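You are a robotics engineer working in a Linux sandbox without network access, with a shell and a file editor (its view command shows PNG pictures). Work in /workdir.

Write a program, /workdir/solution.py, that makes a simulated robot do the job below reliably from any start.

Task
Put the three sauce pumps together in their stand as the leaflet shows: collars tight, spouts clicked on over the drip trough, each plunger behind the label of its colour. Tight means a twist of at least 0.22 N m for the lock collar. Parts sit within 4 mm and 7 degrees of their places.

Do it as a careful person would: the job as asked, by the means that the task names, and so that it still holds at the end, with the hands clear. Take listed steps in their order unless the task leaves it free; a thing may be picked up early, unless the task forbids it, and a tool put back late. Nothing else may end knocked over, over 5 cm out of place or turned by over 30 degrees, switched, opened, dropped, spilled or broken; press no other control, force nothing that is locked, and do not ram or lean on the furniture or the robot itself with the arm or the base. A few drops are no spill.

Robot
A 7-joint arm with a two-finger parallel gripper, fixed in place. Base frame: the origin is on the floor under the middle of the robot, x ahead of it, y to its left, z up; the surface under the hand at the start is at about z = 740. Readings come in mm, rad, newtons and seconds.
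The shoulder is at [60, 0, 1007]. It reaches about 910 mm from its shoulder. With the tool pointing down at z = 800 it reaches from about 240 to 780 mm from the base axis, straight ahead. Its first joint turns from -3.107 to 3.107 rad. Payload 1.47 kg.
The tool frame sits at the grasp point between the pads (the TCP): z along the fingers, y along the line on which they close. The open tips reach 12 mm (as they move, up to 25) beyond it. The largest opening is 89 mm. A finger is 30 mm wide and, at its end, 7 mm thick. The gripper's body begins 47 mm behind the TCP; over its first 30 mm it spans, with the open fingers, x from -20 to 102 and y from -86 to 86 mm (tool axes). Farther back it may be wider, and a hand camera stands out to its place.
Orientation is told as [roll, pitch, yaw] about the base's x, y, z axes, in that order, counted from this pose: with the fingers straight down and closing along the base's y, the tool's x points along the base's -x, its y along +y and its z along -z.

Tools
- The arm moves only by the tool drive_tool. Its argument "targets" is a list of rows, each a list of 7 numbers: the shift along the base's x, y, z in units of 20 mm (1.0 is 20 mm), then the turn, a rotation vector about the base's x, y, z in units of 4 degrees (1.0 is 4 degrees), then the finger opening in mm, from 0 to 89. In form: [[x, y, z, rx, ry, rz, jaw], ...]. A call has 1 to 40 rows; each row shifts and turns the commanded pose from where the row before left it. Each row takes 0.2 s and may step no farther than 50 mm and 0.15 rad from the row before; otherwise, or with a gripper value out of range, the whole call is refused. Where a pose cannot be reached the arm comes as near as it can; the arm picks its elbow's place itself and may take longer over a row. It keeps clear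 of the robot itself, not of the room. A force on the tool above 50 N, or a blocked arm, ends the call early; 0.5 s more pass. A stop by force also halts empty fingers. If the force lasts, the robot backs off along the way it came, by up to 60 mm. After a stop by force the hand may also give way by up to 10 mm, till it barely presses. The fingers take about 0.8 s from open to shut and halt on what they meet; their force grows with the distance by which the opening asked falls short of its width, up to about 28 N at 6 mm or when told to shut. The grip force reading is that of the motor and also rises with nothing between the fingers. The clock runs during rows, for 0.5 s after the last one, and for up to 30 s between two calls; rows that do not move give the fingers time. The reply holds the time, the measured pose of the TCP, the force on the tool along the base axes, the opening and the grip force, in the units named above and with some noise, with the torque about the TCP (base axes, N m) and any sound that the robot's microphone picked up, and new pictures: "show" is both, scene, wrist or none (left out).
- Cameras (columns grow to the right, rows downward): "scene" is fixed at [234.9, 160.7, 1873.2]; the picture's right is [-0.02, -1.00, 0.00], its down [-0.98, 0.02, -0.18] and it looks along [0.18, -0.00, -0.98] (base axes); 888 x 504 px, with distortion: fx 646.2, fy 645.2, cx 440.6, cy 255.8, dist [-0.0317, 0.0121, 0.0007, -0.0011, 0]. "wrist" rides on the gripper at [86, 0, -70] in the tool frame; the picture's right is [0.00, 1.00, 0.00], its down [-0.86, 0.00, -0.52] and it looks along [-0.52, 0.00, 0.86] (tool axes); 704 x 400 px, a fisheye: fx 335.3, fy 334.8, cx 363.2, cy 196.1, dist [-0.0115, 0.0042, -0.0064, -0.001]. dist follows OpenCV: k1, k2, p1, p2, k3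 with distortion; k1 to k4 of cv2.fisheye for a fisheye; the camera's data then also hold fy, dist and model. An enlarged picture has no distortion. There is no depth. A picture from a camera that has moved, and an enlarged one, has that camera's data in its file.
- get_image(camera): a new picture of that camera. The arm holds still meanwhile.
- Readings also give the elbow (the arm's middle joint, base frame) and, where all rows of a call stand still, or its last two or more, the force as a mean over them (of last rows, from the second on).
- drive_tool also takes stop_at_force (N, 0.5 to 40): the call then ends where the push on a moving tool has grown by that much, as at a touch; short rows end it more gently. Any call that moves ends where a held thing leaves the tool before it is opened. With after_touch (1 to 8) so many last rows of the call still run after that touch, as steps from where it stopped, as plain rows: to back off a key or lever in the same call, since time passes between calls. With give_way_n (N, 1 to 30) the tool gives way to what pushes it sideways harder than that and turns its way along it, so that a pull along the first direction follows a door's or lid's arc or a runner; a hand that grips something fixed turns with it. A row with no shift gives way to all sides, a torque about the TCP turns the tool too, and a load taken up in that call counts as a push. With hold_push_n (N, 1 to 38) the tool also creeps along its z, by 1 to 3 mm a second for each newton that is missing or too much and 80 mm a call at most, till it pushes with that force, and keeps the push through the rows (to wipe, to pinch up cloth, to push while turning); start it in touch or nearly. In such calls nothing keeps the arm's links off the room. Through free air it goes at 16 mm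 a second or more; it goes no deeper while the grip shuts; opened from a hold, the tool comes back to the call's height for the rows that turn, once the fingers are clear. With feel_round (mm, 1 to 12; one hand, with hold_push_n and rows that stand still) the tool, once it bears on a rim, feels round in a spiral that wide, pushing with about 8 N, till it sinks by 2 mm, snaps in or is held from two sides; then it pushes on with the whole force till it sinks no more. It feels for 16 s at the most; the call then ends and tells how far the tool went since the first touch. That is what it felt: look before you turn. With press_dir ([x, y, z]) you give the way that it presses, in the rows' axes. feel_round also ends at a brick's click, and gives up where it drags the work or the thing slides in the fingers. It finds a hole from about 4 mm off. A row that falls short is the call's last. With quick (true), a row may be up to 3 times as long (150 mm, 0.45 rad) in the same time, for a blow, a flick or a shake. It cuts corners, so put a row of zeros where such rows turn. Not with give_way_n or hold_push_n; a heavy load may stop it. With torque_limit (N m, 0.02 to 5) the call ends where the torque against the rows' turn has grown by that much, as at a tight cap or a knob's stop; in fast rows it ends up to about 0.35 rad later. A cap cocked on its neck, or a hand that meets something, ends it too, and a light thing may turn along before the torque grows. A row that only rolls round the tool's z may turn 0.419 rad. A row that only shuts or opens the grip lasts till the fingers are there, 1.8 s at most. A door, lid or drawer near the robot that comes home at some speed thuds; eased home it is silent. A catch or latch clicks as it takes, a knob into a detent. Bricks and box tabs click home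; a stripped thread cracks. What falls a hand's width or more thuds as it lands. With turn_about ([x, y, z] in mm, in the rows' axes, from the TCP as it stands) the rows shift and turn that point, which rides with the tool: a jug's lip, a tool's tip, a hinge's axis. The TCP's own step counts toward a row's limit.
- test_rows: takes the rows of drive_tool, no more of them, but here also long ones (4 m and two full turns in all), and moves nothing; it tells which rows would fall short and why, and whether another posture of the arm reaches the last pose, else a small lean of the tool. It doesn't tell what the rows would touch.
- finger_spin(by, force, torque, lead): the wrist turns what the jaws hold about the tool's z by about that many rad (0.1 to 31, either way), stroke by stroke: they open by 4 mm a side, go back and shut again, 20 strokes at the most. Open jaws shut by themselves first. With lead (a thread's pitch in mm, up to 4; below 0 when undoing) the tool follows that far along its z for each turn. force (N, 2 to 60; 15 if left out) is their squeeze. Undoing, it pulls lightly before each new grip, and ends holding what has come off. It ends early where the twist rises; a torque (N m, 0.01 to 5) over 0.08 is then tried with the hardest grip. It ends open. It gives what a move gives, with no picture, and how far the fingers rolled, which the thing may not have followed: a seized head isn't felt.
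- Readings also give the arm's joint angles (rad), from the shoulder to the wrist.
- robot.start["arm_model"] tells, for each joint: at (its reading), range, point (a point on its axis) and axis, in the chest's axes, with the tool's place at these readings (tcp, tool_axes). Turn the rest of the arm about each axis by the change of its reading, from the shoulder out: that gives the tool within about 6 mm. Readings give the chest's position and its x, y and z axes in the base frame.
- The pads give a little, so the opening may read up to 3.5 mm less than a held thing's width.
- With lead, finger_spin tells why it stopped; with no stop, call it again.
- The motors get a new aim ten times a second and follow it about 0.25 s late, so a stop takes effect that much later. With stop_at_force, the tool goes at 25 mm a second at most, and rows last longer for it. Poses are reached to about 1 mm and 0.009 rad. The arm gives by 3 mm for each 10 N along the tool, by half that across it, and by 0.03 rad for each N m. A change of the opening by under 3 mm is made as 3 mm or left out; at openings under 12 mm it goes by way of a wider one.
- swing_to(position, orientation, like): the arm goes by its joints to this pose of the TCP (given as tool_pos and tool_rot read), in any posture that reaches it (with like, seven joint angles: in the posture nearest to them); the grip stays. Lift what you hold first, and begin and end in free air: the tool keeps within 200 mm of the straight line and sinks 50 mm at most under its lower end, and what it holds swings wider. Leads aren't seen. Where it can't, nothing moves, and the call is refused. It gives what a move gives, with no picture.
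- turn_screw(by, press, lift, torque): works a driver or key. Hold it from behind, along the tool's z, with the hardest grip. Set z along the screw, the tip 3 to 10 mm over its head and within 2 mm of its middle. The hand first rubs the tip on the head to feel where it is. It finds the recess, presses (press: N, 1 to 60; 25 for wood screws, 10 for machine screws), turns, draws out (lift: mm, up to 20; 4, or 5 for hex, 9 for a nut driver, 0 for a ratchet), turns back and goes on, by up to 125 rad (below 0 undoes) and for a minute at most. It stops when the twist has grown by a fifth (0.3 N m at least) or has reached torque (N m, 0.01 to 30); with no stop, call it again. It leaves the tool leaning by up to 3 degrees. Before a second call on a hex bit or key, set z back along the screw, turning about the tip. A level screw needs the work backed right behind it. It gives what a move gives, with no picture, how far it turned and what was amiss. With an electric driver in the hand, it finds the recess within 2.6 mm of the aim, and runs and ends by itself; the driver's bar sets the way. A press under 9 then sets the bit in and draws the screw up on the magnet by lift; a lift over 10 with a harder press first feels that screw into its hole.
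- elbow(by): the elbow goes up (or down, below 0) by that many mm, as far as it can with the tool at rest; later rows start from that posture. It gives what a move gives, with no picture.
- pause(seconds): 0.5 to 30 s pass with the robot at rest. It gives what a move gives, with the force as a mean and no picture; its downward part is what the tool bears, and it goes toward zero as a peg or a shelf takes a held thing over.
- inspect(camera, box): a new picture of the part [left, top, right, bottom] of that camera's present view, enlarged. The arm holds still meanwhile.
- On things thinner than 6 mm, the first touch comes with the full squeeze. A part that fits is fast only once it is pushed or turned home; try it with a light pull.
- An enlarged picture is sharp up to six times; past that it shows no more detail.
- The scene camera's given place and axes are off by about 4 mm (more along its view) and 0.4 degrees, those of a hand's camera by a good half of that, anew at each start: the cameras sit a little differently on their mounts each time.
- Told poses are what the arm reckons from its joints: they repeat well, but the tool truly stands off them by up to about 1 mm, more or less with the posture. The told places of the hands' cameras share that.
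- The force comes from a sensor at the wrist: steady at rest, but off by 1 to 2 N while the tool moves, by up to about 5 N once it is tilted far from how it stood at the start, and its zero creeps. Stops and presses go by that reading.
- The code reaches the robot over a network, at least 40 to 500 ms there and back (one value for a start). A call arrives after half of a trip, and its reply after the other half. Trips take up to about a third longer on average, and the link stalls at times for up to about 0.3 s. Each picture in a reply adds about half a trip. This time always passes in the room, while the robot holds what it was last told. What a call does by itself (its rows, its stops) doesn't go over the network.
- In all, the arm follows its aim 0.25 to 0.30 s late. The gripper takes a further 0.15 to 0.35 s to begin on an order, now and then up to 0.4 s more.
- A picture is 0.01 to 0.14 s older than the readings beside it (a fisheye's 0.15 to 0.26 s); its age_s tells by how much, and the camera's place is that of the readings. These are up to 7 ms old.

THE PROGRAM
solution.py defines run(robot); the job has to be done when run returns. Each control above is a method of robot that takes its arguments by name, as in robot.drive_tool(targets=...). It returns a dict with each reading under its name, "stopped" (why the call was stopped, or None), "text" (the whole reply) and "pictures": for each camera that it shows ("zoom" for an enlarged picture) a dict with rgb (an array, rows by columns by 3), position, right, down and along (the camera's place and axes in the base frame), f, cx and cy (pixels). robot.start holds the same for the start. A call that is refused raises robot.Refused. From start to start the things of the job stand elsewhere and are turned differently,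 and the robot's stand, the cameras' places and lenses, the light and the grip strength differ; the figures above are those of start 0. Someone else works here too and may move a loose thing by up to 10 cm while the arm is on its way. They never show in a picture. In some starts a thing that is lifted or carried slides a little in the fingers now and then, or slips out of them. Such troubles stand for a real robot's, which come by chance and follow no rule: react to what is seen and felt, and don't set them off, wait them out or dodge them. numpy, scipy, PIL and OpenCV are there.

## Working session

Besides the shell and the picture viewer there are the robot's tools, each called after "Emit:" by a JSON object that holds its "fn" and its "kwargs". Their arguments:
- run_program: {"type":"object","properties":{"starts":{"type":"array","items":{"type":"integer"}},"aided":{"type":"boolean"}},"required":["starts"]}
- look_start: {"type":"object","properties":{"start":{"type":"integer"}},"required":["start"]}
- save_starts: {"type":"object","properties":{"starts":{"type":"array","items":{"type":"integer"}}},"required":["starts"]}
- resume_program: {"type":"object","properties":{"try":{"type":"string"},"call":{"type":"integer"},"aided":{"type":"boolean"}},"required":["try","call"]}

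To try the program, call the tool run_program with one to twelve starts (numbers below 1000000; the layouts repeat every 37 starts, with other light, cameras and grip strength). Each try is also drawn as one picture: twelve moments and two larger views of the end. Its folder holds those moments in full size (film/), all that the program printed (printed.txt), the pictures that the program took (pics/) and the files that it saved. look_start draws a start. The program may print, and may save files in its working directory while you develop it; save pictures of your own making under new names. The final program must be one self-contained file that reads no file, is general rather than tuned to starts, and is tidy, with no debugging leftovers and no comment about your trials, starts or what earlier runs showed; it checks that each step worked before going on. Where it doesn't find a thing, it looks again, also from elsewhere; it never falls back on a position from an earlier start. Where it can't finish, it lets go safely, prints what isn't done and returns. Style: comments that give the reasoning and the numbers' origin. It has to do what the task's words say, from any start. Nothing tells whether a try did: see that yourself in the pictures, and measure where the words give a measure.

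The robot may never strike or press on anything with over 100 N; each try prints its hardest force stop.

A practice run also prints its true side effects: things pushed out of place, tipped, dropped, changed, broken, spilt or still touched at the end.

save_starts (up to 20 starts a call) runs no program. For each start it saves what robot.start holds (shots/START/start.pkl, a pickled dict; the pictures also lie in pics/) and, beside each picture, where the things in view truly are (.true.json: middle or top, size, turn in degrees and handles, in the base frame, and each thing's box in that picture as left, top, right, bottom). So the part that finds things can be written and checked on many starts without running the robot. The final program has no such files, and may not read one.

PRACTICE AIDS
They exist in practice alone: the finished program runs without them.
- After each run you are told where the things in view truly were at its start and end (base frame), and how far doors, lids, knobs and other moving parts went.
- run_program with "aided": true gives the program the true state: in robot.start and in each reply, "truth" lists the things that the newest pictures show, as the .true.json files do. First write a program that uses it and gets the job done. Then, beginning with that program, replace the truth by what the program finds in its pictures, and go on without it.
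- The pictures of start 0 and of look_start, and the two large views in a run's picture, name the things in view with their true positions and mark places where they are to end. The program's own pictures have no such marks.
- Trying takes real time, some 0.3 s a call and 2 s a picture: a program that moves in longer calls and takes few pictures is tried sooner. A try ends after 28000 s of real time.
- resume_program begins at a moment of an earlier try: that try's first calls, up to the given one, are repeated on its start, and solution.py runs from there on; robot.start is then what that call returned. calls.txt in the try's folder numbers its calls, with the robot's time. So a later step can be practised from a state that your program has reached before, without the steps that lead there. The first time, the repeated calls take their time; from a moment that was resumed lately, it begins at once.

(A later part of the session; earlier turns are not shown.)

```bash
cd /workdir; cat src/40_world.py
```

```text
# ---------------------------------------------------------------------------------------------
# What is known to be where.
# ---------------------------------------------------------------------------------------------

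MATS = (TRAY, PLAIN_MAT)
FIXTURES = (STAND, TRAY, LEAFLET, BASKET, PLAIN_MAT)
# In the order of the search: large things first, as pieces of them could pass for small ones.
COUNTS = {STAND: 1, TRAY: 1, PLAIN_MAT: 1, LEAFLET: 1, BASKET: 1,
          JAR: 3, LID: 3, TROUGH: 1, PLUNGER: 3, BARREL: 3, COLLAR: 3, SPOUT: 3}
# A score is 1 at par. A thing in the wrong pose, or clutter, scores up to about a half.
SURE, PLAIN, DOUBTFUL = 0.85, 0.68, 0.45
TABLE_TOP = box((-2000, 2000), (-2000, 2000), (TABLE - 100, TABLE))
GROUND = TABLE + MAT / 2
# Where else a part can come down: on stand and trough, on holders, on jars and lids, on the necks.
LEDGES = [TABLE + z for z in (32, 56, 122, 146)]


class Thing:
    def __init__(self, shape, T):
        self.shape, self.T = shape, T
        self.hue = self.colour = None   # of a plunger
        self.examined = False           # searched for in all poses, from near
        self.moves = 0                  # how often it has been laid down for a new grip
        self.hemmed = False             # others have been moved to get at it
        self.seat = None                # where it has been put in
        self.turned = 0.0               # how far (rad) a collar has been screwed on
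        self.fast = False               # screwed tight or clicked on

    @property
    def name(self):
        return f"{self.colour} {self.shape.name}" if self.colour else self.shape.name

    @property
    def middle(self):
        return apply(self.T, self.shape.middle)

    @property
    def skin(self):
        return apply(self.T, self.shape.skin)

    @property
    def solids(self):
        return self.shape.at(self.T)


class Sighting(Thing):
    """A pose in which pictures may show a thing; `points` of its edges were in sight."""

    def __init__(self, shape, T, score=0.0, points=0):
        super().__init__(shape, T)
        self.score, self.points = score, points
        # Of two poses that suit equally well, the one that accounts for more edges is the true one.
        # Upside down, most parts show just their outline, which suits an upright one too.
        self.worth = (score - 0.3) * np.sqrt(points) * (1.0 if T[2, 2] > 0.9 else 0.85)

    @property
    def refuted(self):
        return self.points > 0 and self.score < DOUBTFUL


def likeliest(sightings):
    return max(sightings, key=lambda seen: seen.worth if seen.points else -np.inf)


class World:
    def __init__(self, views):
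        """From pictures of the whole bench: the table is the largest patch of white and teal."""
        self.things, self.held, self.white = [], None, table_white(views)
        self.letdowns = []              # things that did not stand up to a closer look or a grip
        ticks = np.arange(-1100, 1100, 10.0)
        grid, votes = spots(ticks, ticks, TABLE), np.zeros(len(ticks) ** 2)
        for view in views:
            seen = view.shows(grid)
            rgb = view.sample(view.rgb, view.project(grid[seen])) / self.white
            votes[seen] += np.where(has_tone(rgb, "teal") | (rgb.min(1) > 0.7), 1, -0.9)
        patches = (votes > 0).reshape(len(ticks), -1).astype(np.uint8)
        labels = cv2.connectedComponents(cv2.morphologyEx(patches, cv2.MORPH_OPEN, None))[1].ravel()
        self.table = ConvexHull(grid[labels == np.bincount(labels)[1:].argmax() + 1, :2]).equations

    # ----- the list of things -----

    def of(self, *shapes):
        return [t for t in self.things if t.shape in shapes]

    def loose(self):
        return [t for t in self.things
                if t.shape not in FIXTURES and not t.seat and t is not self.held]

    def missing(self):
        return [s for s in COUNTS if s not in FIXTURES and len(self.of(s)) < COUNTS[s]]

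    def stack(self, base):
        """The thing and all that has been put on it, each after what it sits on."""
        return [base] + [t for top in self.things if top.seat and top.seat.base is base
                         for t in self.stack(top)]

    def solids(self, but=()):
        return [s for t in self.things if t not in but and t is not self.held for s in t.solids]

    def move(self, thing, T):
        """Note a thing's new pose; what sits on it goes along."""
        change = T @ inv(thing.T)
        for t in self.stack(thing):
            t.T = change @ t.T

    def forget(self, thing):
        gone = self.stack(thing)
        self.things = [t for t in self.things if t not in gone]

    def add(self, thing, views):
        if thing.shape not in FIXTURES:
            thing.T = self.raised(thing.shape, thing.T)
        self.things.append(thing)
        self.read_colour(thing, views)
        log("found", thing.name, thing.middle, angle(thing.T[:3, 2], Z), getattr(thing, "score", 0)) #DBG

    # ----- what is possible -----

    def inside(self, points):
        """How far the points are inside the table's outline."""
        return -(points[..., :2] @ self.table[:, :2].T + self.table[:, 2]).max(-1)

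    def rested(self, shape, T):
        """The pose raised or lowered till the shape just stands on the table or on a mat."""
        skin = apply(T, shape.skin)
        ground = np.full(len(skin), TABLE)
        for mat in (t.solids[0] for t in self.of(*MATS)):
            ground[(np.abs(mat.local(skin)) < mat.half - 3)[:, :2].all(1)] = TABLE + MAT
        return shifted(T, (ground - skin[:, 2]).max() * Z)

    def raised(self, shape, T):
        """The pose, raised if a fit has put it over 1 mm into the table or a mat."""
        return shifted(T, max(self.rested(shape, T)[2, 3] - 1 - T[2, 3], 0) * Z)

    def borne(self, shape, T, within, but=()):
        """Whether the shape in this pose comes so near to a known thing, or to the table or a mat
        that is yet to be found."""
        ground = TABLE_TOP.at(pose(Z * MAT * (len(self.of(*MATS)) < 2)))
        return distance(self.solids(but) + [ground], apply(T, shape.skin)).min() < within

    def overlaps(self, shape, T, depth=4.0):
        """Whether the shape would reach into a known thing by more than a fit's error."""
        skin, middle = apply(T, np.vstack([shape.skin, shape.paint])), apply(T, shape.middle)
        for t in self.things:
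            if t is self.held or (t.shape in MATS) != (shape in MATS):
                continue
            gap = norm(t.middle - middle)
            if gap < (200 if shape in MATS else 15) and (t.shape is shape or shape in MATS):
                return True
            if gap < t.shape.radius + shape.radius and distance(t.solids, skin).min() < -depth:
                return True
        return shape not in FIXTURES and self.rested(shape, T)[2, 3] > T[2, 3] + depth

    def on_table(self, shape, T):
        """Only the basket may stand half off the table's outline, which it hides."""
        margin = -60 if shape is BASKET else 50 if shape in FIXTURES else -8
        return self.inside(apply(T, shape.middle)) > margin

    def tipped(self, shape, T):
        """Poses in which the shape has the same top, but stands half on a mat and half off it."""
        skin, middle = apply(T, shape.skin), apply(T, shape.middle)
        top = np.array([*middle[:2], skin[:, 2].max()])
        for mat in (t.solids[0] for t in self.of(*MATS)):
            beyond = np.abs(mat.local(middle)) - mat.half
            k = beyond[:2].argmax()
            out = mat.T[:3, k] * np.sign(mat.local(middle)[k])
            half = np.ptp(skin @ out) / 2
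            if -5 < beyond[k] < half + 15:
                R = turn(np.cross(Z, out) * MAT / np.clip(beyond[k] + half - 8, 45, 2 * half + 20))
                yield self.rested(shape, pose(top - R @ top, R) @ T)

    # ----- what pictures show of a thing in a given pose -----

    def between(self, views, place, radius, but=()):
        """The solids that may hide something within this radius of the place from these views."""
        rays = np.vstack([np.linspace(place, view.eye, 25) for view in views])
        return [s for s in self.solids(but) if s.distance(rays).min() < radius + 12]

    def colours(self, points, views, others=()):
        """The colours, relative to the table's, at those of the points that the views show."""
        samples = [view.sample(view.rgb, view.project(points))[view.shows(points, (), others)]
                   for view in views]
        return np.vstack(samples) / self.white

    def read_colour(self, thing, views):
        colours = self.colours(apply(thing.T, thing.shape.paint), views, self.solids([thing]))
        if thing.shape is PLUNGER and len(colours) > 3:
            thing.hue = hue(colours)
            # There is one of each colour, so their order decides where the light is misleading.
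            known = sorted((t for t in self.of(PLUNGER) if t.hue is not None), key=lambda t: t.hue)
            pairs = min((list(zip(known, names))
                         for names in itertools.combinations(COLOURS, len(known))),
                        key=lambda pairs: sum(abs(COLOURS[name] - t.hue) for t, name in pairs))
            for t, name in pairs:
                t.colour = name

    def judge(self, shape, T, views, shift=5.0, rise=0.7, tilt=2.0, reach=4.0, but=()):
        """Fit the shape near pose T, and score it by its edges and its colour."""
        others = self.between(views, apply(T, shape.middle), shape.radius, but)
        if shape in MATS:
            others = [s for s in others if s.T[2, 3] > TABLE + MAT]
        views = [view for view in views if view.sees(shape, T, others)]
        if not views:
            return Sighting(shape, T)

        def fitted(T):
            slack = [shift, shift, rise, tilt, tilt, 5.0]
            T, support = fit(shape, T, views, slack, reach, others, sway=0.2 * (len(views) > 1))
            suits = has_tone(self.colours(apply(T, shape.paint), views, others), shape.tone)
            # Glare and print take the colour from some points, and from half of the labels'.
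            tone = (suits.sum() + 0.8) / (len(suits) + 1) / (0.45 if shape is STAND else 0.85)
            if shape is PLUNGER:
                # A knob is an island of its colour, which a fold of a coloured cloth is not.
                knob, circle = apply(T, shape.paint).mean(0), ring(30, 0, step=12)[:, :3]
                around = [self.colours(knob + circle @ view.camera[:3, :3].T, [view])
                          for view in views]
                tone *= 1 - has_tone(np.vstack([np.ones(3), *around]), shape.tone).mean() ** 2
            return Sighting(shape, T, support.mean() * min(tone, 1.0) / shape.par, len(support))

        best = first = fitted(T)
        # The trough's sides and slats suit just as well when it is a few slats further along.
        for k in (-1, 1, -2, 2, -3, 3, -4, 4) if shape is TROUGH and first.score > 0.4 else ():
            seen = fitted(first.T @ pose(k * SLAT * Y))
            best = seen if seen.worth > 1.04 * best.worth else best
        return best

    def sight(self, shape, T, views, shift, but=()):
        """Fit a loose part near pose T. Most likely it stands squarely on the table or on a mat;
        any other pose has to be borne by something and suit the pictures better."""
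        ups = np.vstack([shape.likes[:, :3, :3] @ rest[2, :3] for rest in shape.rests])
        up = ups[(ups @ T[2, :3]).argmax()]
        if not shape.period:                                # a round part may have rolled
            up = turn(Z, heading(T[2, :3]) - heading(up)) @ up
        R = swing(T[:3, :3] @ up, Z) @ T[:3, :3]
        starts = [self.rested(shape, pose(apply(T, shape.middle) - R @ shape.middle, R))]
        if abs(up[2]) < 0.5 and not shape.period:           # few edges place a lying rod lengthwise
            starts += [starts[0] @ pose(d * Z) for d in (-5, 5)]
        best = likeliest([self.judge(shape, start, views, shift, 0.7, 0.4, but=but)
                          for start in starts])
        if best.score <= 0.25 and not but:
            return best
        for start in (best.T, T, *self.tipped(shape, starts[0])):
            seen = self.judge(shape, start, views, shift, 4.0, 5.0, but=but)
            lowest = self.rested(shape, seen.T)
            if lowest[2, 3] > seen.T[2, 3] + 2 and seen.score > best.score + 0.06:
                seen = self.judge(shape, lowest, views, shift, 0.5, 3.0, but=but)
            margin = 0.06 + np.clip((seen.T - lowest)[2, 3] / 50, 0, 0.12)
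            if seen.score > best.score + margin and self.borne(shape, seen.T, 4, but):
                best = seen
        return best

    def refine(self, thing, views):
        """Fit a loose thing anew, and give the sighting."""
        seen = self.sight(thing.shape, thing.T, views, 3.0, [thing])
        if seen.score > DOUBTFUL:
            thing.T = self.raised(thing.shape, seen.T)
            self.read_colour(thing, views)
        return seen

    def vetted(self, seen, views):
        """The sighting, less what the known things round it account for: edges that it shares with
        them hardly speak for it, and those of theirs that show through it speak against it. It
        also counts for less each time that this pose has let us down."""
        others = self.between(views, seen.middle, seen.shape.radius)
        near = [t for t in self.things
                if t is not self.held and distance(t.solids, seen.skin[::3]).min() < 60]
        supports, weights, against = [np.ones(1)], [np.ones(1)], 0.0
        for view in views:
            own = Traces(view, view.camera, seen.shape, seen.T, 1.5, others)
            if own.count:
                supports.append(own.support(0.6))
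                weights.append(np.ones(own.count))
            for t in near if own.count else ():
                known = Traces(view, view.camera, t.shape, t.T, 2.0, self.solids([t]))
                if known.count:
                    same = own.coincide(known)
                    weights[-1][(same & (known.support(1.0) > 0.3)).any(1)] = 0.25
                    behind = hidden(seen.solids, apply(t.T, known.points), view.eye, -2)
                    against += known.support(0.6)[behind & ~same.any(0)].sum()
        supports, weights = np.concatenate(supports), np.concatenate(weights)
        share = (weights @ supports - against) / weights.sum() / supports.mean()
        times = sum((norm(t.middle - seen.middle) < 50) + (np.abs(t.skin - seen.skin).max() < 15)
                    for t in self.letdowns if t.shape is seen.shape)
        doubt = 0.05 * times + 0.5 * max(0, 1 - seen.points / 80)       # few points suit by chance
        return Sighting(seen.shape, seen.T, seen.score * min(share, 1) - doubt, seen.points)

    # ----- searching -----

    def leads(self, shape, charts, poses, level, most, but=()):
        """Where the charts suggest the shape, in one of the poses on this level: (pose, eye) of
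        the best few, without doubles and without what cannot be."""
        known = [s for s in self.solids([*but, *self.of(*MATS)]) if s.top > level + 15]
        poses = [shifted(T, level * Z) for T in poses]
        found = [(score, T, chart.eye) for chart in charts
                 for score, T in chart.search(shape, poses, known, 2 + most // (2 * len(poses)))]
        leads, marks = [], []
        for _, T, eye in sorted(found, key=lambda lead: -lead[0]):
            mark = apply(T, shape.middle + 30 * np.array([Z, -Z, X * (shape.period == 360)]))
            if not self.on_table(shape, T) or not self.borne(shape, T, 16):
                continue
            new = all(np.abs(mark - m).max() > 5 for m in marks)
            if new and (but or not self.overlaps(shape, T, 9)):
                leads.append((T, eye))
                marks.append(mark)
            if len(leads) == most:
                break
        return leads

    def follow_up(self, shape, leads, views):
        """Sightings of a part that may lean and lie at any height. One picture hardly tells how far
        off a lead is, so the best are also tried nearer to and farther from its camera."""
        def free(T):
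            return self.judge(shape, T, views, 6.0, 8.0, 10.0, 5.0)

        sightings = sorted(((free(T), T, eye) for T, eye in leads), key=lambda item: -item[0].worth)
        found = []
        for seen, T, eye in sightings[:6]:
            tries = [free(shifted(T, d * unit(eye - seen.middle))) for d in (-10, 10)]
            seen = likeliest([seen, free(seen.T), *tries])
            found.append(seen)
            # A search finds the plain outline of a part upside down more readily than its top.
            if seen.score > DOUBTFUL and seen.T[2, 2] < -0.7:
                found.append(free(seen.T @ pose(shape.middle, turn(X, 180)) @ pose(-shape.middle)))
            if seen.score > DOUBTFUL and self.rested(shape, seen.T)[2, 3] > seen.T[2, 3] - 10:
                found.append(self.sight(shape, seen.T, views, 4.0))
        return found

    def admit(self, sightings, views, least):
        """Add the best sightings that score this much, as far as such things are missing, and give
        back the others that are possible."""
        rated = {seen: seen if seen.shape in FIXTURES else self.vetted(seen, views)
                 for seen in sightings if seen.score > 0.3 and self.on_table(seen.shape, seen.T)
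                 and not self.overlaps(seen.shape, seen.T) and self.borne(seen.shape, seen.T, 6)}
        rivals, others = [], []
        for seen in sorted(rated, key=lambda seen: -rated[seen].worth):
            if LOG.get("all"): log("   lead", seen.shape.name, seen.middle, angle(seen.T[:3, 2], Z), heading(seen.T[:3, 0]), seen.score, rated[seen].score, rated[seen].worth) #DBG
            if all(norm(t.middle - seen.middle) > 0.6 * seen.shape.radius for t in rivals):
                rivals.append(seen)
        # The larger a thing, the more of it has to be seen.
        rivals.sort(key=lambda s: s.shape.radius / 40 / s.points ** 0.5 - rated[s].score)
        for seen in rivals:
            wanted = len(self.of(seen.shape)) < COUNTS[seen.shape]
            if wanted and not self.overlaps(seen.shape, seen.T):
                if rated[seen].score > least:
                    self.add(seen, views)
                elif rated[seen].score > 0.3:
                    seen.worth = rated[seen].worth
                    others.append(seen)
        return others

    def survey(self, charts, shapes=tuple(COUNTS)):
        """Search pictures from far for all that is missing, and give back the doubtful sightings.
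        Upright things come first: they are the most, and once known they explain many edges."""
        views, known, doubtful = [chart.view for chart in charts], list(self.things), []
        for upright, shape in itertools.product((True, False), shapes):
            missing, fixed = COUNTS[shape] - len(self.of(shape)), shape in FIXTURES
            if missing:
                leads = self.leads(shape, charts, shape.rests[:1 if upright else None],
                                   TABLE if fixed else GROUND, 3 * missing + (3 if upright else 8))
                sightings = [self.judge(shape, T, views, 5.0, 0.7, 0.3) if fixed
                             else self.sight(shape, T, views, 5.0) for T, _ in leads]
                # Nothing else looks like a mat, however much of it is covered. A fallen part shows
                # few edges and much else looks like it, so it has to be seen from near.
                lenient = shape in MATS or (fixed and not upright)
                fallen = [seen for seen in sightings if seen.T[2, 2] < 0.9]
                others = self.admit([seen for seen in sightings if seen not in fallen], views,
                                    DOUBTFUL if lenient else PLAIN)
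                doubtful += [] if fixed or upright else others + self.admit(fallen, views, np.inf)
        for thing in self.loose():          # a mat that is found late changes what stands on it
            if thing not in known:
                self.refine(thing, views)
        return doubtful

    def scour(self, shape, charts, hints):
        """Search pictures from near for a missing part, in ever less likely poses till it is surely
        found, and give back the doubtful sightings. Hints are poses that are worth a try."""
        views = [chart.view for chart in charts]
        sightings = self.follow_up(shape, [(T, views[0].eye) for T in hints], views)
        stages = [(shape.rests, GROUND), (shape.leanings, GROUND)]
        stages += [(shape.rests, level) for level in LEDGES]
        stages += [(shape.leanings, level) for level in LEDGES[::2]]
        for poses, level in stages:
            tops = [s.top for s in self.solids() if charts[0].covers(s.T[:3, 3])]
            if level == GROUND or any(abs(top - level) < 15 for top in tops):
                leads = self.leads(shape, charts, poses, level, min(8 + 2 * len(poses), 36))
                sightings += self.follow_up(shape, leads, views)
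                for seen in sightings:
                    seen.examined = True
                self.admit(sightings, views, SURE)
            if shape not in self.missing():
                return []
        return self.admit(sightings, views, PLAIN)

    def follow_stand(self, charts):
        """Find the stand anew if it is no longer where it was; what is in it has gone along. False
        if the pictures speak against its place and show no other."""
        stand, views = self.of(STAND)[0], [chart.view for chart in charts]
        before = stand.T
        sightings = [self.judge(STAND, before, views, 5.0, 0.5, 0.2, but=[stand])]
        if not sightings[0].refuted:
            return True
        for T, _ in self.leads(STAND, charts, STAND.rests, TABLE, 8, self.stack(stand)):
            self.move(stand, T)
            sightings.append(self.judge(STAND, T, views, 5.0, 0.5, 0.2, but=[stand]))
        best = likeliest(sightings)
        self.move(stand, best.T if best.score > PLAIN else before)
        log("stand followed", stand.T[:3, 3], [round(s.score, 2) for s in sightings]) #DBG
        return best.score > PLAIN
```

```bash
cd /workdir; cat src/50_arm.py src/60_worker.py
```

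```text
# ---------------------------------------------------------------------------------------------
# The arm: reach, and moves.
# ---------------------------------------------------------------------------------------------

class Trouble(Exception):
    """A step did not go as it should. The message says how, and `place` where to look again."""

    def __init__(self, message, place=None):
        super().__init__(message)
        self.place = place


def rodrigues(vectors):
    return Rotation.from_rotvec(vectors).as_matrix()


class Chain:
    """The arm's joints as robot.start describes them, for many poses at a time."""

    def __init__(self, start):
        model = start["arm_model"]
        chest = pose(start["chest position"], np.array(start["chest axes"]).T)
        self.at, self.range = np.array(model["at"]), np.array(model["range"])
        self.points = apply(chest, model["point"])
        self.axes = unit(np.array(model["axis"]) @ chest[:3, :3].T)
        axes = Rotation.from_matrix(np.array(model["tool_axes"]).T).as_matrix()
        self.tool = chest @ pose(model["tcp"], axes)
        self.shoulder = self.points[1]

    def forward(self, q):
        """Tool poses, and each joint's point and axis."""
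        T = np.tile(np.eye(4), (len(q), 1, 1))
        points, axes = np.zeros((2, len(q), 7, 3))
        for j, (point, axis) in enumerate(zip(self.points, self.axes)):
            points[:, j], axes[:, j] = T[:, :3, :3] @ point + T[:, :3, 3], T[:, :3, :3] @ axis
            step = np.tile(np.eye(4), (len(q), 1, 1))
            step[:, :3, :3] = rodrigues((q[:, j:j + 1] - self.at[j]) * axis)
            step[:, :3, 3] = point - step[:, :3, :3] @ point
            T = T @ step
        return T @ self.tool, points, axes

    def split(self, T):
        """Tool poses as the arm feels them: distance and bearing from the shoulder, and twist.

        At twist 0 the camera points away from the robot and the last joint is in the middle of its
        range; it cannot pass the camera by the robot's side, at 180 degrees."""
        out, M = T[..., :2, 3] - self.shoulder[:2], T[..., :3, :3] @ DOWN
        bearing = heading(out.T)
        yaw = heading([M[..., 0, 0] + M[..., 1, 1], M[..., 1, 0] - M[..., 0, 1]])
        return norm(out, axis=-1), bearing, wrap(yaw + 180 - bearing)

    def join(self, radius, bearing, z, twist=0.0, tilt=(0, 0, 0)):
        """The pose with these; the tilt is a rotation vector in axes that turn with the bearing."""
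        R = turn(Z, bearing)
        return pose(R @ (radius, 0, z) + self.shoulder * [1, 1, 0],
                    R @ turn(tilt) @ turn(Z, twist + 180) @ DOWN)

    def solve(self, poses):
        """Joint angles with the elbow up, whether they will do, and the joints' points."""
        poses = np.array(poses)
        q = np.tile([0, 0.2, 0, 1.9, 0, 1.0, 0], (len(poses), 1))
        _, bearing, twist = self.split(poses)
        q[:, 0], q[:, 6] = rad(bearing), -rad(twist)
        free = [0, 1, 3, 4, 5, 6]
        for _ in range(24):
            T, points, axes = self.forward(q)
            turned = Rotation.from_matrix(poses[:, :3, :3] @ T[:, :3, :3].transpose(0, 2, 1))
            error = np.hstack([poses[:, :3, 3] - T[:, :3, 3], 200 * turned.as_rotvec()])
            J = np.concatenate([np.cross(axes, T[:, None, :3, 3] - points), 200 * axes], 2)[:, free]
            step = np.linalg.solve(J @ J.transpose(0, 2, 1) + 30 * np.eye(6), J @ error[..., None])
            q[:, free] += step[..., 0] / np.maximum(1, np.abs(step).max(1) / 0.4)
        # The margins leave room for corrections. The elbow is straight at about 0.4 rad and swings
        # aside near its fold, and the wrist whirls round where it is straight, at 0 rad.
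        fine = (norm(error, axis=1) < 1.5) & (q[:, 3] > 0.65) & (q[:, 3] < 2.85) & (q[:, 5] > 0.2)
        fine &= ((q > self.range[:, 0] + 0.15) & (q < self.range[:, 1] - 0.15)).all(1)
        return q, fine, points


class Arm:
    """Moves the tool and keeps the latest readings."""

    def __init__(self, robot):
        self.robot, self.chain = robot, Chain(robot.start)
        self.jaw, self.heard = OPEN, ""
        self.read(robot.start)

    def read(self, reply):
        turned = Rotation.from_euler("xyz", reply["tool_rot"]).as_matrix()
        self.T = pose(reply["tool_pos"], turned @ DOWN)
        self.width, self.force = reply["grip_width"], np.array(reply["force"])
        self.joints, self.elbow = np.array(reply["joint angles"]), np.array(reply["elbow"])
        self.stopped = reply["stopped"] or ""
        self.heard += " ".join(row for row in reply["text"].split("\n") if row.startswith("heard"))
        LOG["t"] = reply["t"] #DBG
        if self.stopped or "heard" in reply["text"]: log("  arm", self.p, self.width, self.force, (self.stopped or "")[:70], [x for x in reply["text"].split("\n") if "heard" in x]) #DBG
        return reply

    @property
    def p(self):
        return self.T[:3, 3]

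    def rows(self, poses, stride):
        """Rows through the poses, of at most `stride` mm and 7 degrees (8.6 are allowed)."""
        rows, last = [], self.T
        for T in poses:
            shift, spin = T[:3, 3] - last[:3, 3], rotvec(T[:3, :3] @ last[:3, :3].T)
            n = int(max(1, np.ceil(norm(shift) / stride), np.ceil(norm(spin) / rad(7))))
            rows += [[*(shift / n / 20), *(np.degrees(spin) / n / 4), self.jaw]] * n
            last = T
        return [[float(value) for value in row] for row in rows]

    def drive(self, poses, stride=40.0, rest=0, **options):
        """Go through the poses and rest for so many rows; False if the call was stopped."""
        rows = self.rows(poses, stride) + [[0.0] * 6 + [float(self.jaw)]] * rest
        for first in range(0, len(rows), 40):
            self.read(self.robot.drive_tool(targets=rows[first:first + 40], **options))
            if self.stopped:
                return False
        return True

    def settle(self, T):
        """Poses are reached to about 1 mm; correct what is left by the reading."""
        for _ in range(3):
            spin = rotvec(T[:3, :3] @ self.T[:3, :3].T)
            if norm(T[:3, 3] - self.p) < 0.25 and norm(spin) < 0.004:
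                break
            self.drive([T], rest=1)

    def grip(self, jaw):
        self.jaw = float(np.clip(jaw, 0, OPEN))
        self.drive([], rest=3)

    @property
    def flipped(self):
        """A nearly straight wrist can go over the other way, and then reaches less."""
        return self.joints[5] < 0 and abs(self.joints[4]) > np.pi / 2

    def swing_to(self, T):
        """Go by the joints to this pose, in the usual posture."""
        turns = Rotation.from_matrix(T[:3, :3] @ DOWN).as_euler("xyz")
        self.read(self.robot.swing_to(position=T[:3, 3].tolist(), orientation=turns.tolist(),
                                      like=self.chain.solve([T])[0][0].tolist()))

    def raise_elbow(self):
        """The arm lets its elbow drift aside, which uses up the last joint's range and brings the
        forearm down among the things."""
        _, fine, points = self.chain.solve([self.T])
        if fine[0] and norm(points[0, 3] - self.elbow) > 60 and not self.flipped:
            self.read(self.robot.elbow(by=200))



# ---------------------------------------------------------------------------------------------
# Moving about the bench, and looking.
# ---------------------------------------------------------------------------------------------

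def levelled(T, z):
    """The pose set upright at this height."""
    return pose((*T[:2, 3], z), turn(Z, heading(T[:3, 0])))


def true_camera(T, near, far):
    """From views of the stand, which is near pose T: how well they can be made to agree, the
    stand's pose then, and the error of the camera on its mount. The hand has been turned over the
    stand for the near views. That turns the error too, which tells it from one of the stand's."""
    for view in near:
        view.camera = view.told
    # The error can be 8 mm, which is too much for one fit; each view alone gives a first guess.
    starts = [T @ pose(d) for d in spots([-6, 0, 6], [-6, 0, 6], 0)]
    alone = [max((fit(STAND, start, [view], [4, 4, 4, 0.4, 0.4, 1], 4.0) for start in starts),
                 key=lambda fitted: fitted[1].mean())[0] for view in near]
    effects = np.vstack([np.column_stack([X, Y, -view.told[:3, :3]]) for view in near])
    places = np.concatenate([seen[:3, 3] - TABLE * Z for seen in alone])
    x, y, *error = np.linalg.lstsq(effects, places, rcond=None)[0]
    for view in near + far:
        view.camera = view.told @ pose(error)
    T, support = fit(STAND, levelled(pose((x, y, 0), alone[0][:3, :3]), TABLE), near + far,
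                     [4, 4, 0.5, 0.2, 0.2, 2], mount=[2.5, 2.5, 4, 0.3, 0.3, 0.3])
    F = inv(near[0].told) @ near[0].camera; log("stand", T[:3, 3], heading(T[:3, 0]), support.mean(), "first", np.array(error), "fix", F[:3, 3], np.degrees(rotvec(F[:3, :3])) * 10) #DBG
    return support.mean(), T, inv(near[0].told) @ near[0].camera


class Worker:
    def __init__(self, robot):
        self.robot, self.arm, self.fix = robot, Arm(robot), pose()
        self.lens = View(robot.start["pictures"]["wrist"], pose())
        self.world = World([View(robot.start["pictures"]["scene"], pose())])
        self.grip = None                # how the held part is held
        self.room = 18.0                # that is kept round the hand and its load on the way

    # ----- moving -----

    def drive(self, poses, **options):
        """Drive, and see that the load is still there; False if the call was stopped."""
        arm, thing = self.arm, self.world.held
        done = arm.drive(poses, **options)
        if thing:
            thing.T = arm.T @ inv(self.grip.G)
            # The fingers are told to shut 10 mm further than the part lets them. On a thin wall
            # that shows too little, but the robot feels it go.
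            if arm.width < arm.jaw + 1.5 and (arm.jaw or "left the tool" in arm.stopped):
                self.world.held = None
                self.world.forget(thing)
                raise Trouble(f"the {thing.name} slipped out of the fingers", thing.middle)
            if abs(arm.width - self.grip.width) > 4.5:
                self.grip = Grip(self.grip.G, arm.width)
                raise Trouble(f"the {thing.name} has twisted in the fingers")
        return done

    def move(self, poses, **options):
        """A move that should meet nothing; False if the arm fell short of its end."""
        arm = self.arm
        if not self.drive(poses, **options):
            self.room = min(self.room + 12, 45)
            raise Trouble(f"a move ended early ({arm.stopped})", arm.p)
        return not len(poses) or norm(poses[-1][:3, 3] - arm.p) < 10

    def go(self, goal, jaw=None, down=True, again=True):
        """Go up, over to the goal and, if wanted, gently down to it."""
        arm, thing = self.arm, self.world.held
        if arm.flipped:
            log("  flipped", arm.joints) #DBG
            self.move([shifted(arm.T, max(TABLE + 400 - arm.p[2], 0) * Z)], stride=20, rest=1)
            arm.swing_to(arm.chain.join(480, arm.chain.split(arm.T)[1], TABLE + 420))
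        balls = np.vstack([hand_balls(arm.width), hand_balls(jaw or arm.width)[:FINGER_BALLS]])
        balls = np.vstack([balls, (0, 0, -247, 125)])       # the wrist, whichever way it is turned
        if thing:
            load = apply(inv(self.grip.G), thing.shape.skin)
            balls = np.vstack([balls, np.insert(load, 3, 0.0, axis=1)])
        # A load is carried low, just clear of the cloths on the table. An empty hand clears all
        # loose things, wherever they may have been put since they were seen.
        floor = TABLE + (60 if thing else 150)
        way = route(arm, goal, balls, self.world.solids(), self.room, floor)
        if way[0][2, 3] > arm.p[2] + 5:
            self.move(way[:1], stride=20)
        arm.raise_elbow()
        arm.jaw = jaw or arm.jaw
        there = self.move(way[1:], rest=1)
        if arm.flipped and again:
            return self.go(goal, jaw, down, again=False)
        arm.raise_elbow()
        if not there and not self.move(way[-1:], stride=10, rest=1, stop_at_force=7):
            log("  short", arm.p - way[-1][:3, 3], arm.joints * 10, arm.chain.solve(way[-1:])[0] * 10) #DBG
            raise Trouble("the arm does not reach there")
        if down and arm.p[2] > goal[2, 3] + 2:
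            self.move([goal], stride=10, rest=1, stop_at_force=7)

    def let_go(self, jaw):
        self.world.held = None
        self.arm.grip(jaw)
        self.move([self.arm.T @ pose(-BACK * Z)], stride=12, rest=1)

    # ----- looking -----

    def look(self, points=None):
        """An enlarged picture from the hand: of these points, or as wide as a square one gets."""
        frame = np.array(self.lens.rgb.shape[1::-1])
        size, centre = frame[1] - 8, self.lens.centre
        if points is not None:
            pixels = np.clip(self.lens.project(points, self.arm.T @ CAMERA), 0, frame)
            size = np.clip(np.ptp(pixels, axis=0).max() + 40, 160, size)
            centre = (pixels.min(0) + pixels.max(0)) / 2
        corner = np.clip(centre - size / 2, 0, frame - size)
        cutout = [int(v) for v in (*corner, *corner + int(size))]
        reply = self.robot.inspect(camera="wrist", box=cutout)
        keep_look(self) #DBG
        return View(reply["pictures"]["zoom"], self.fix, self.arm.T, self.arm.width)

    def look_over(self, first):
        """Pictures straight down on the whole bench from 530 mm above it, from this bearing on.
        Tilting the hand by 31 degrees makes its camera look straight down."""
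        chain, views = self.arm.chain, []
        bearings = [b for b in range(first, 99, 28)
                    if self.world.inside(chain.join(520, b, TABLE)[:3, 3]) > -80]
        backward = bool(chain.split(self.arm.T)[1] > np.mean(bearings))
        for bearing in sorted(bearings, reverse=backward):
            self.go(chain.join(500, bearing, TABLE + 456, tilt=(0, rad(-31), 0)), OPEN)
            views.append(self.look())
        return views

    def look_at(self, place):
        """Pictures of a place from 350 mm, from three sides as far as the arm reaches them."""
        chain, solids, views = self.arm.chain, self.world.solids(), []
        column = np.linspace([*place[:2], TABLE], [*place[:2], TABLE + 200], 11)
        top = max([TABLE + 40] + [s.top for s in solids if s.distance(column).min() < 60])
        centre = np.array([*place[:2], TABLE + min(top - TABLE, 200) / 2])
        around = centre + spots([-50, 0, 50], [-50, 0, 50], 0)
        around = around[distance(solids, around) > 0]
        bearing = chain.split(pose(centre))[1]
        for side in (-60, 180, 60):
            tools, costs = [], []
            for way, lean in itertools.product((0, -30, 30), (18, 9, 28, 40)):
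                out = turn(Z, bearing + side + way) @ turn(Y, lean) @ Z
                unseen = hidden(solids, around, centre + 350 * out, 0).sum()
                for twist in range(-120, 121, 30):
                    axes = turn(Z, bearing + twist + 180) @ DOWN @ CAMERA[:3, :3]
                    camera = pose(centre + 350 * out, swing(axes[:, 2], -out) @ axes)
                    tools.append(camera @ inv(CAMERA))
                    costs.append(unseen + abs(way) / 30 + abs(lean - 18) / 10 + abs(twist) / 90
                                 + angle(tools[-1][:3, 2], -Z) / 30)
            room = clearances(solids, carried(np.array(tools), hand_balls(OPEN))).min(0)
            fine = chain.solve(tools)[1] & (room > self.room + 5)
            if fine.any():
                self.go(tools[np.where(fine, costs, np.inf).argmin()], OPEN)
                views.append(self.look())
        return views

    def charts(self, views):
        return [Chart(view, self.world.white, view.eye, 440) for view in views]

    def calibrate(self, stand, far):
        """True the hand's camera on the stand, and give the pictures from near; None if the stand
        does not bear them out."""
        radius, bearing, _ = self.arm.chain.split(stand.T)
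        near = []
        for twist in (100, 0, -100):
            self.go(self.arm.chain.join(radius, bearing, TABLE + 260, twist))
            near.append(self.look())
        # From far, the stand may have been taken to be one bay further along.
        guesses = [true_camera(levelled(stand.T, TABLE) @ pose(y * Y), near, far) for y in BAYS]
        _, stand.T, fix = max(guesses, key=lambda guess: guess[0])
        for view in near + far:
            view.camera = view.told @ fix
        if self.world.judge(STAND, stand.T, near, 1.0, 0.5, 0.2, but=[stand]).score < SURE:
            return None
        self.fix = fix
        return near
```

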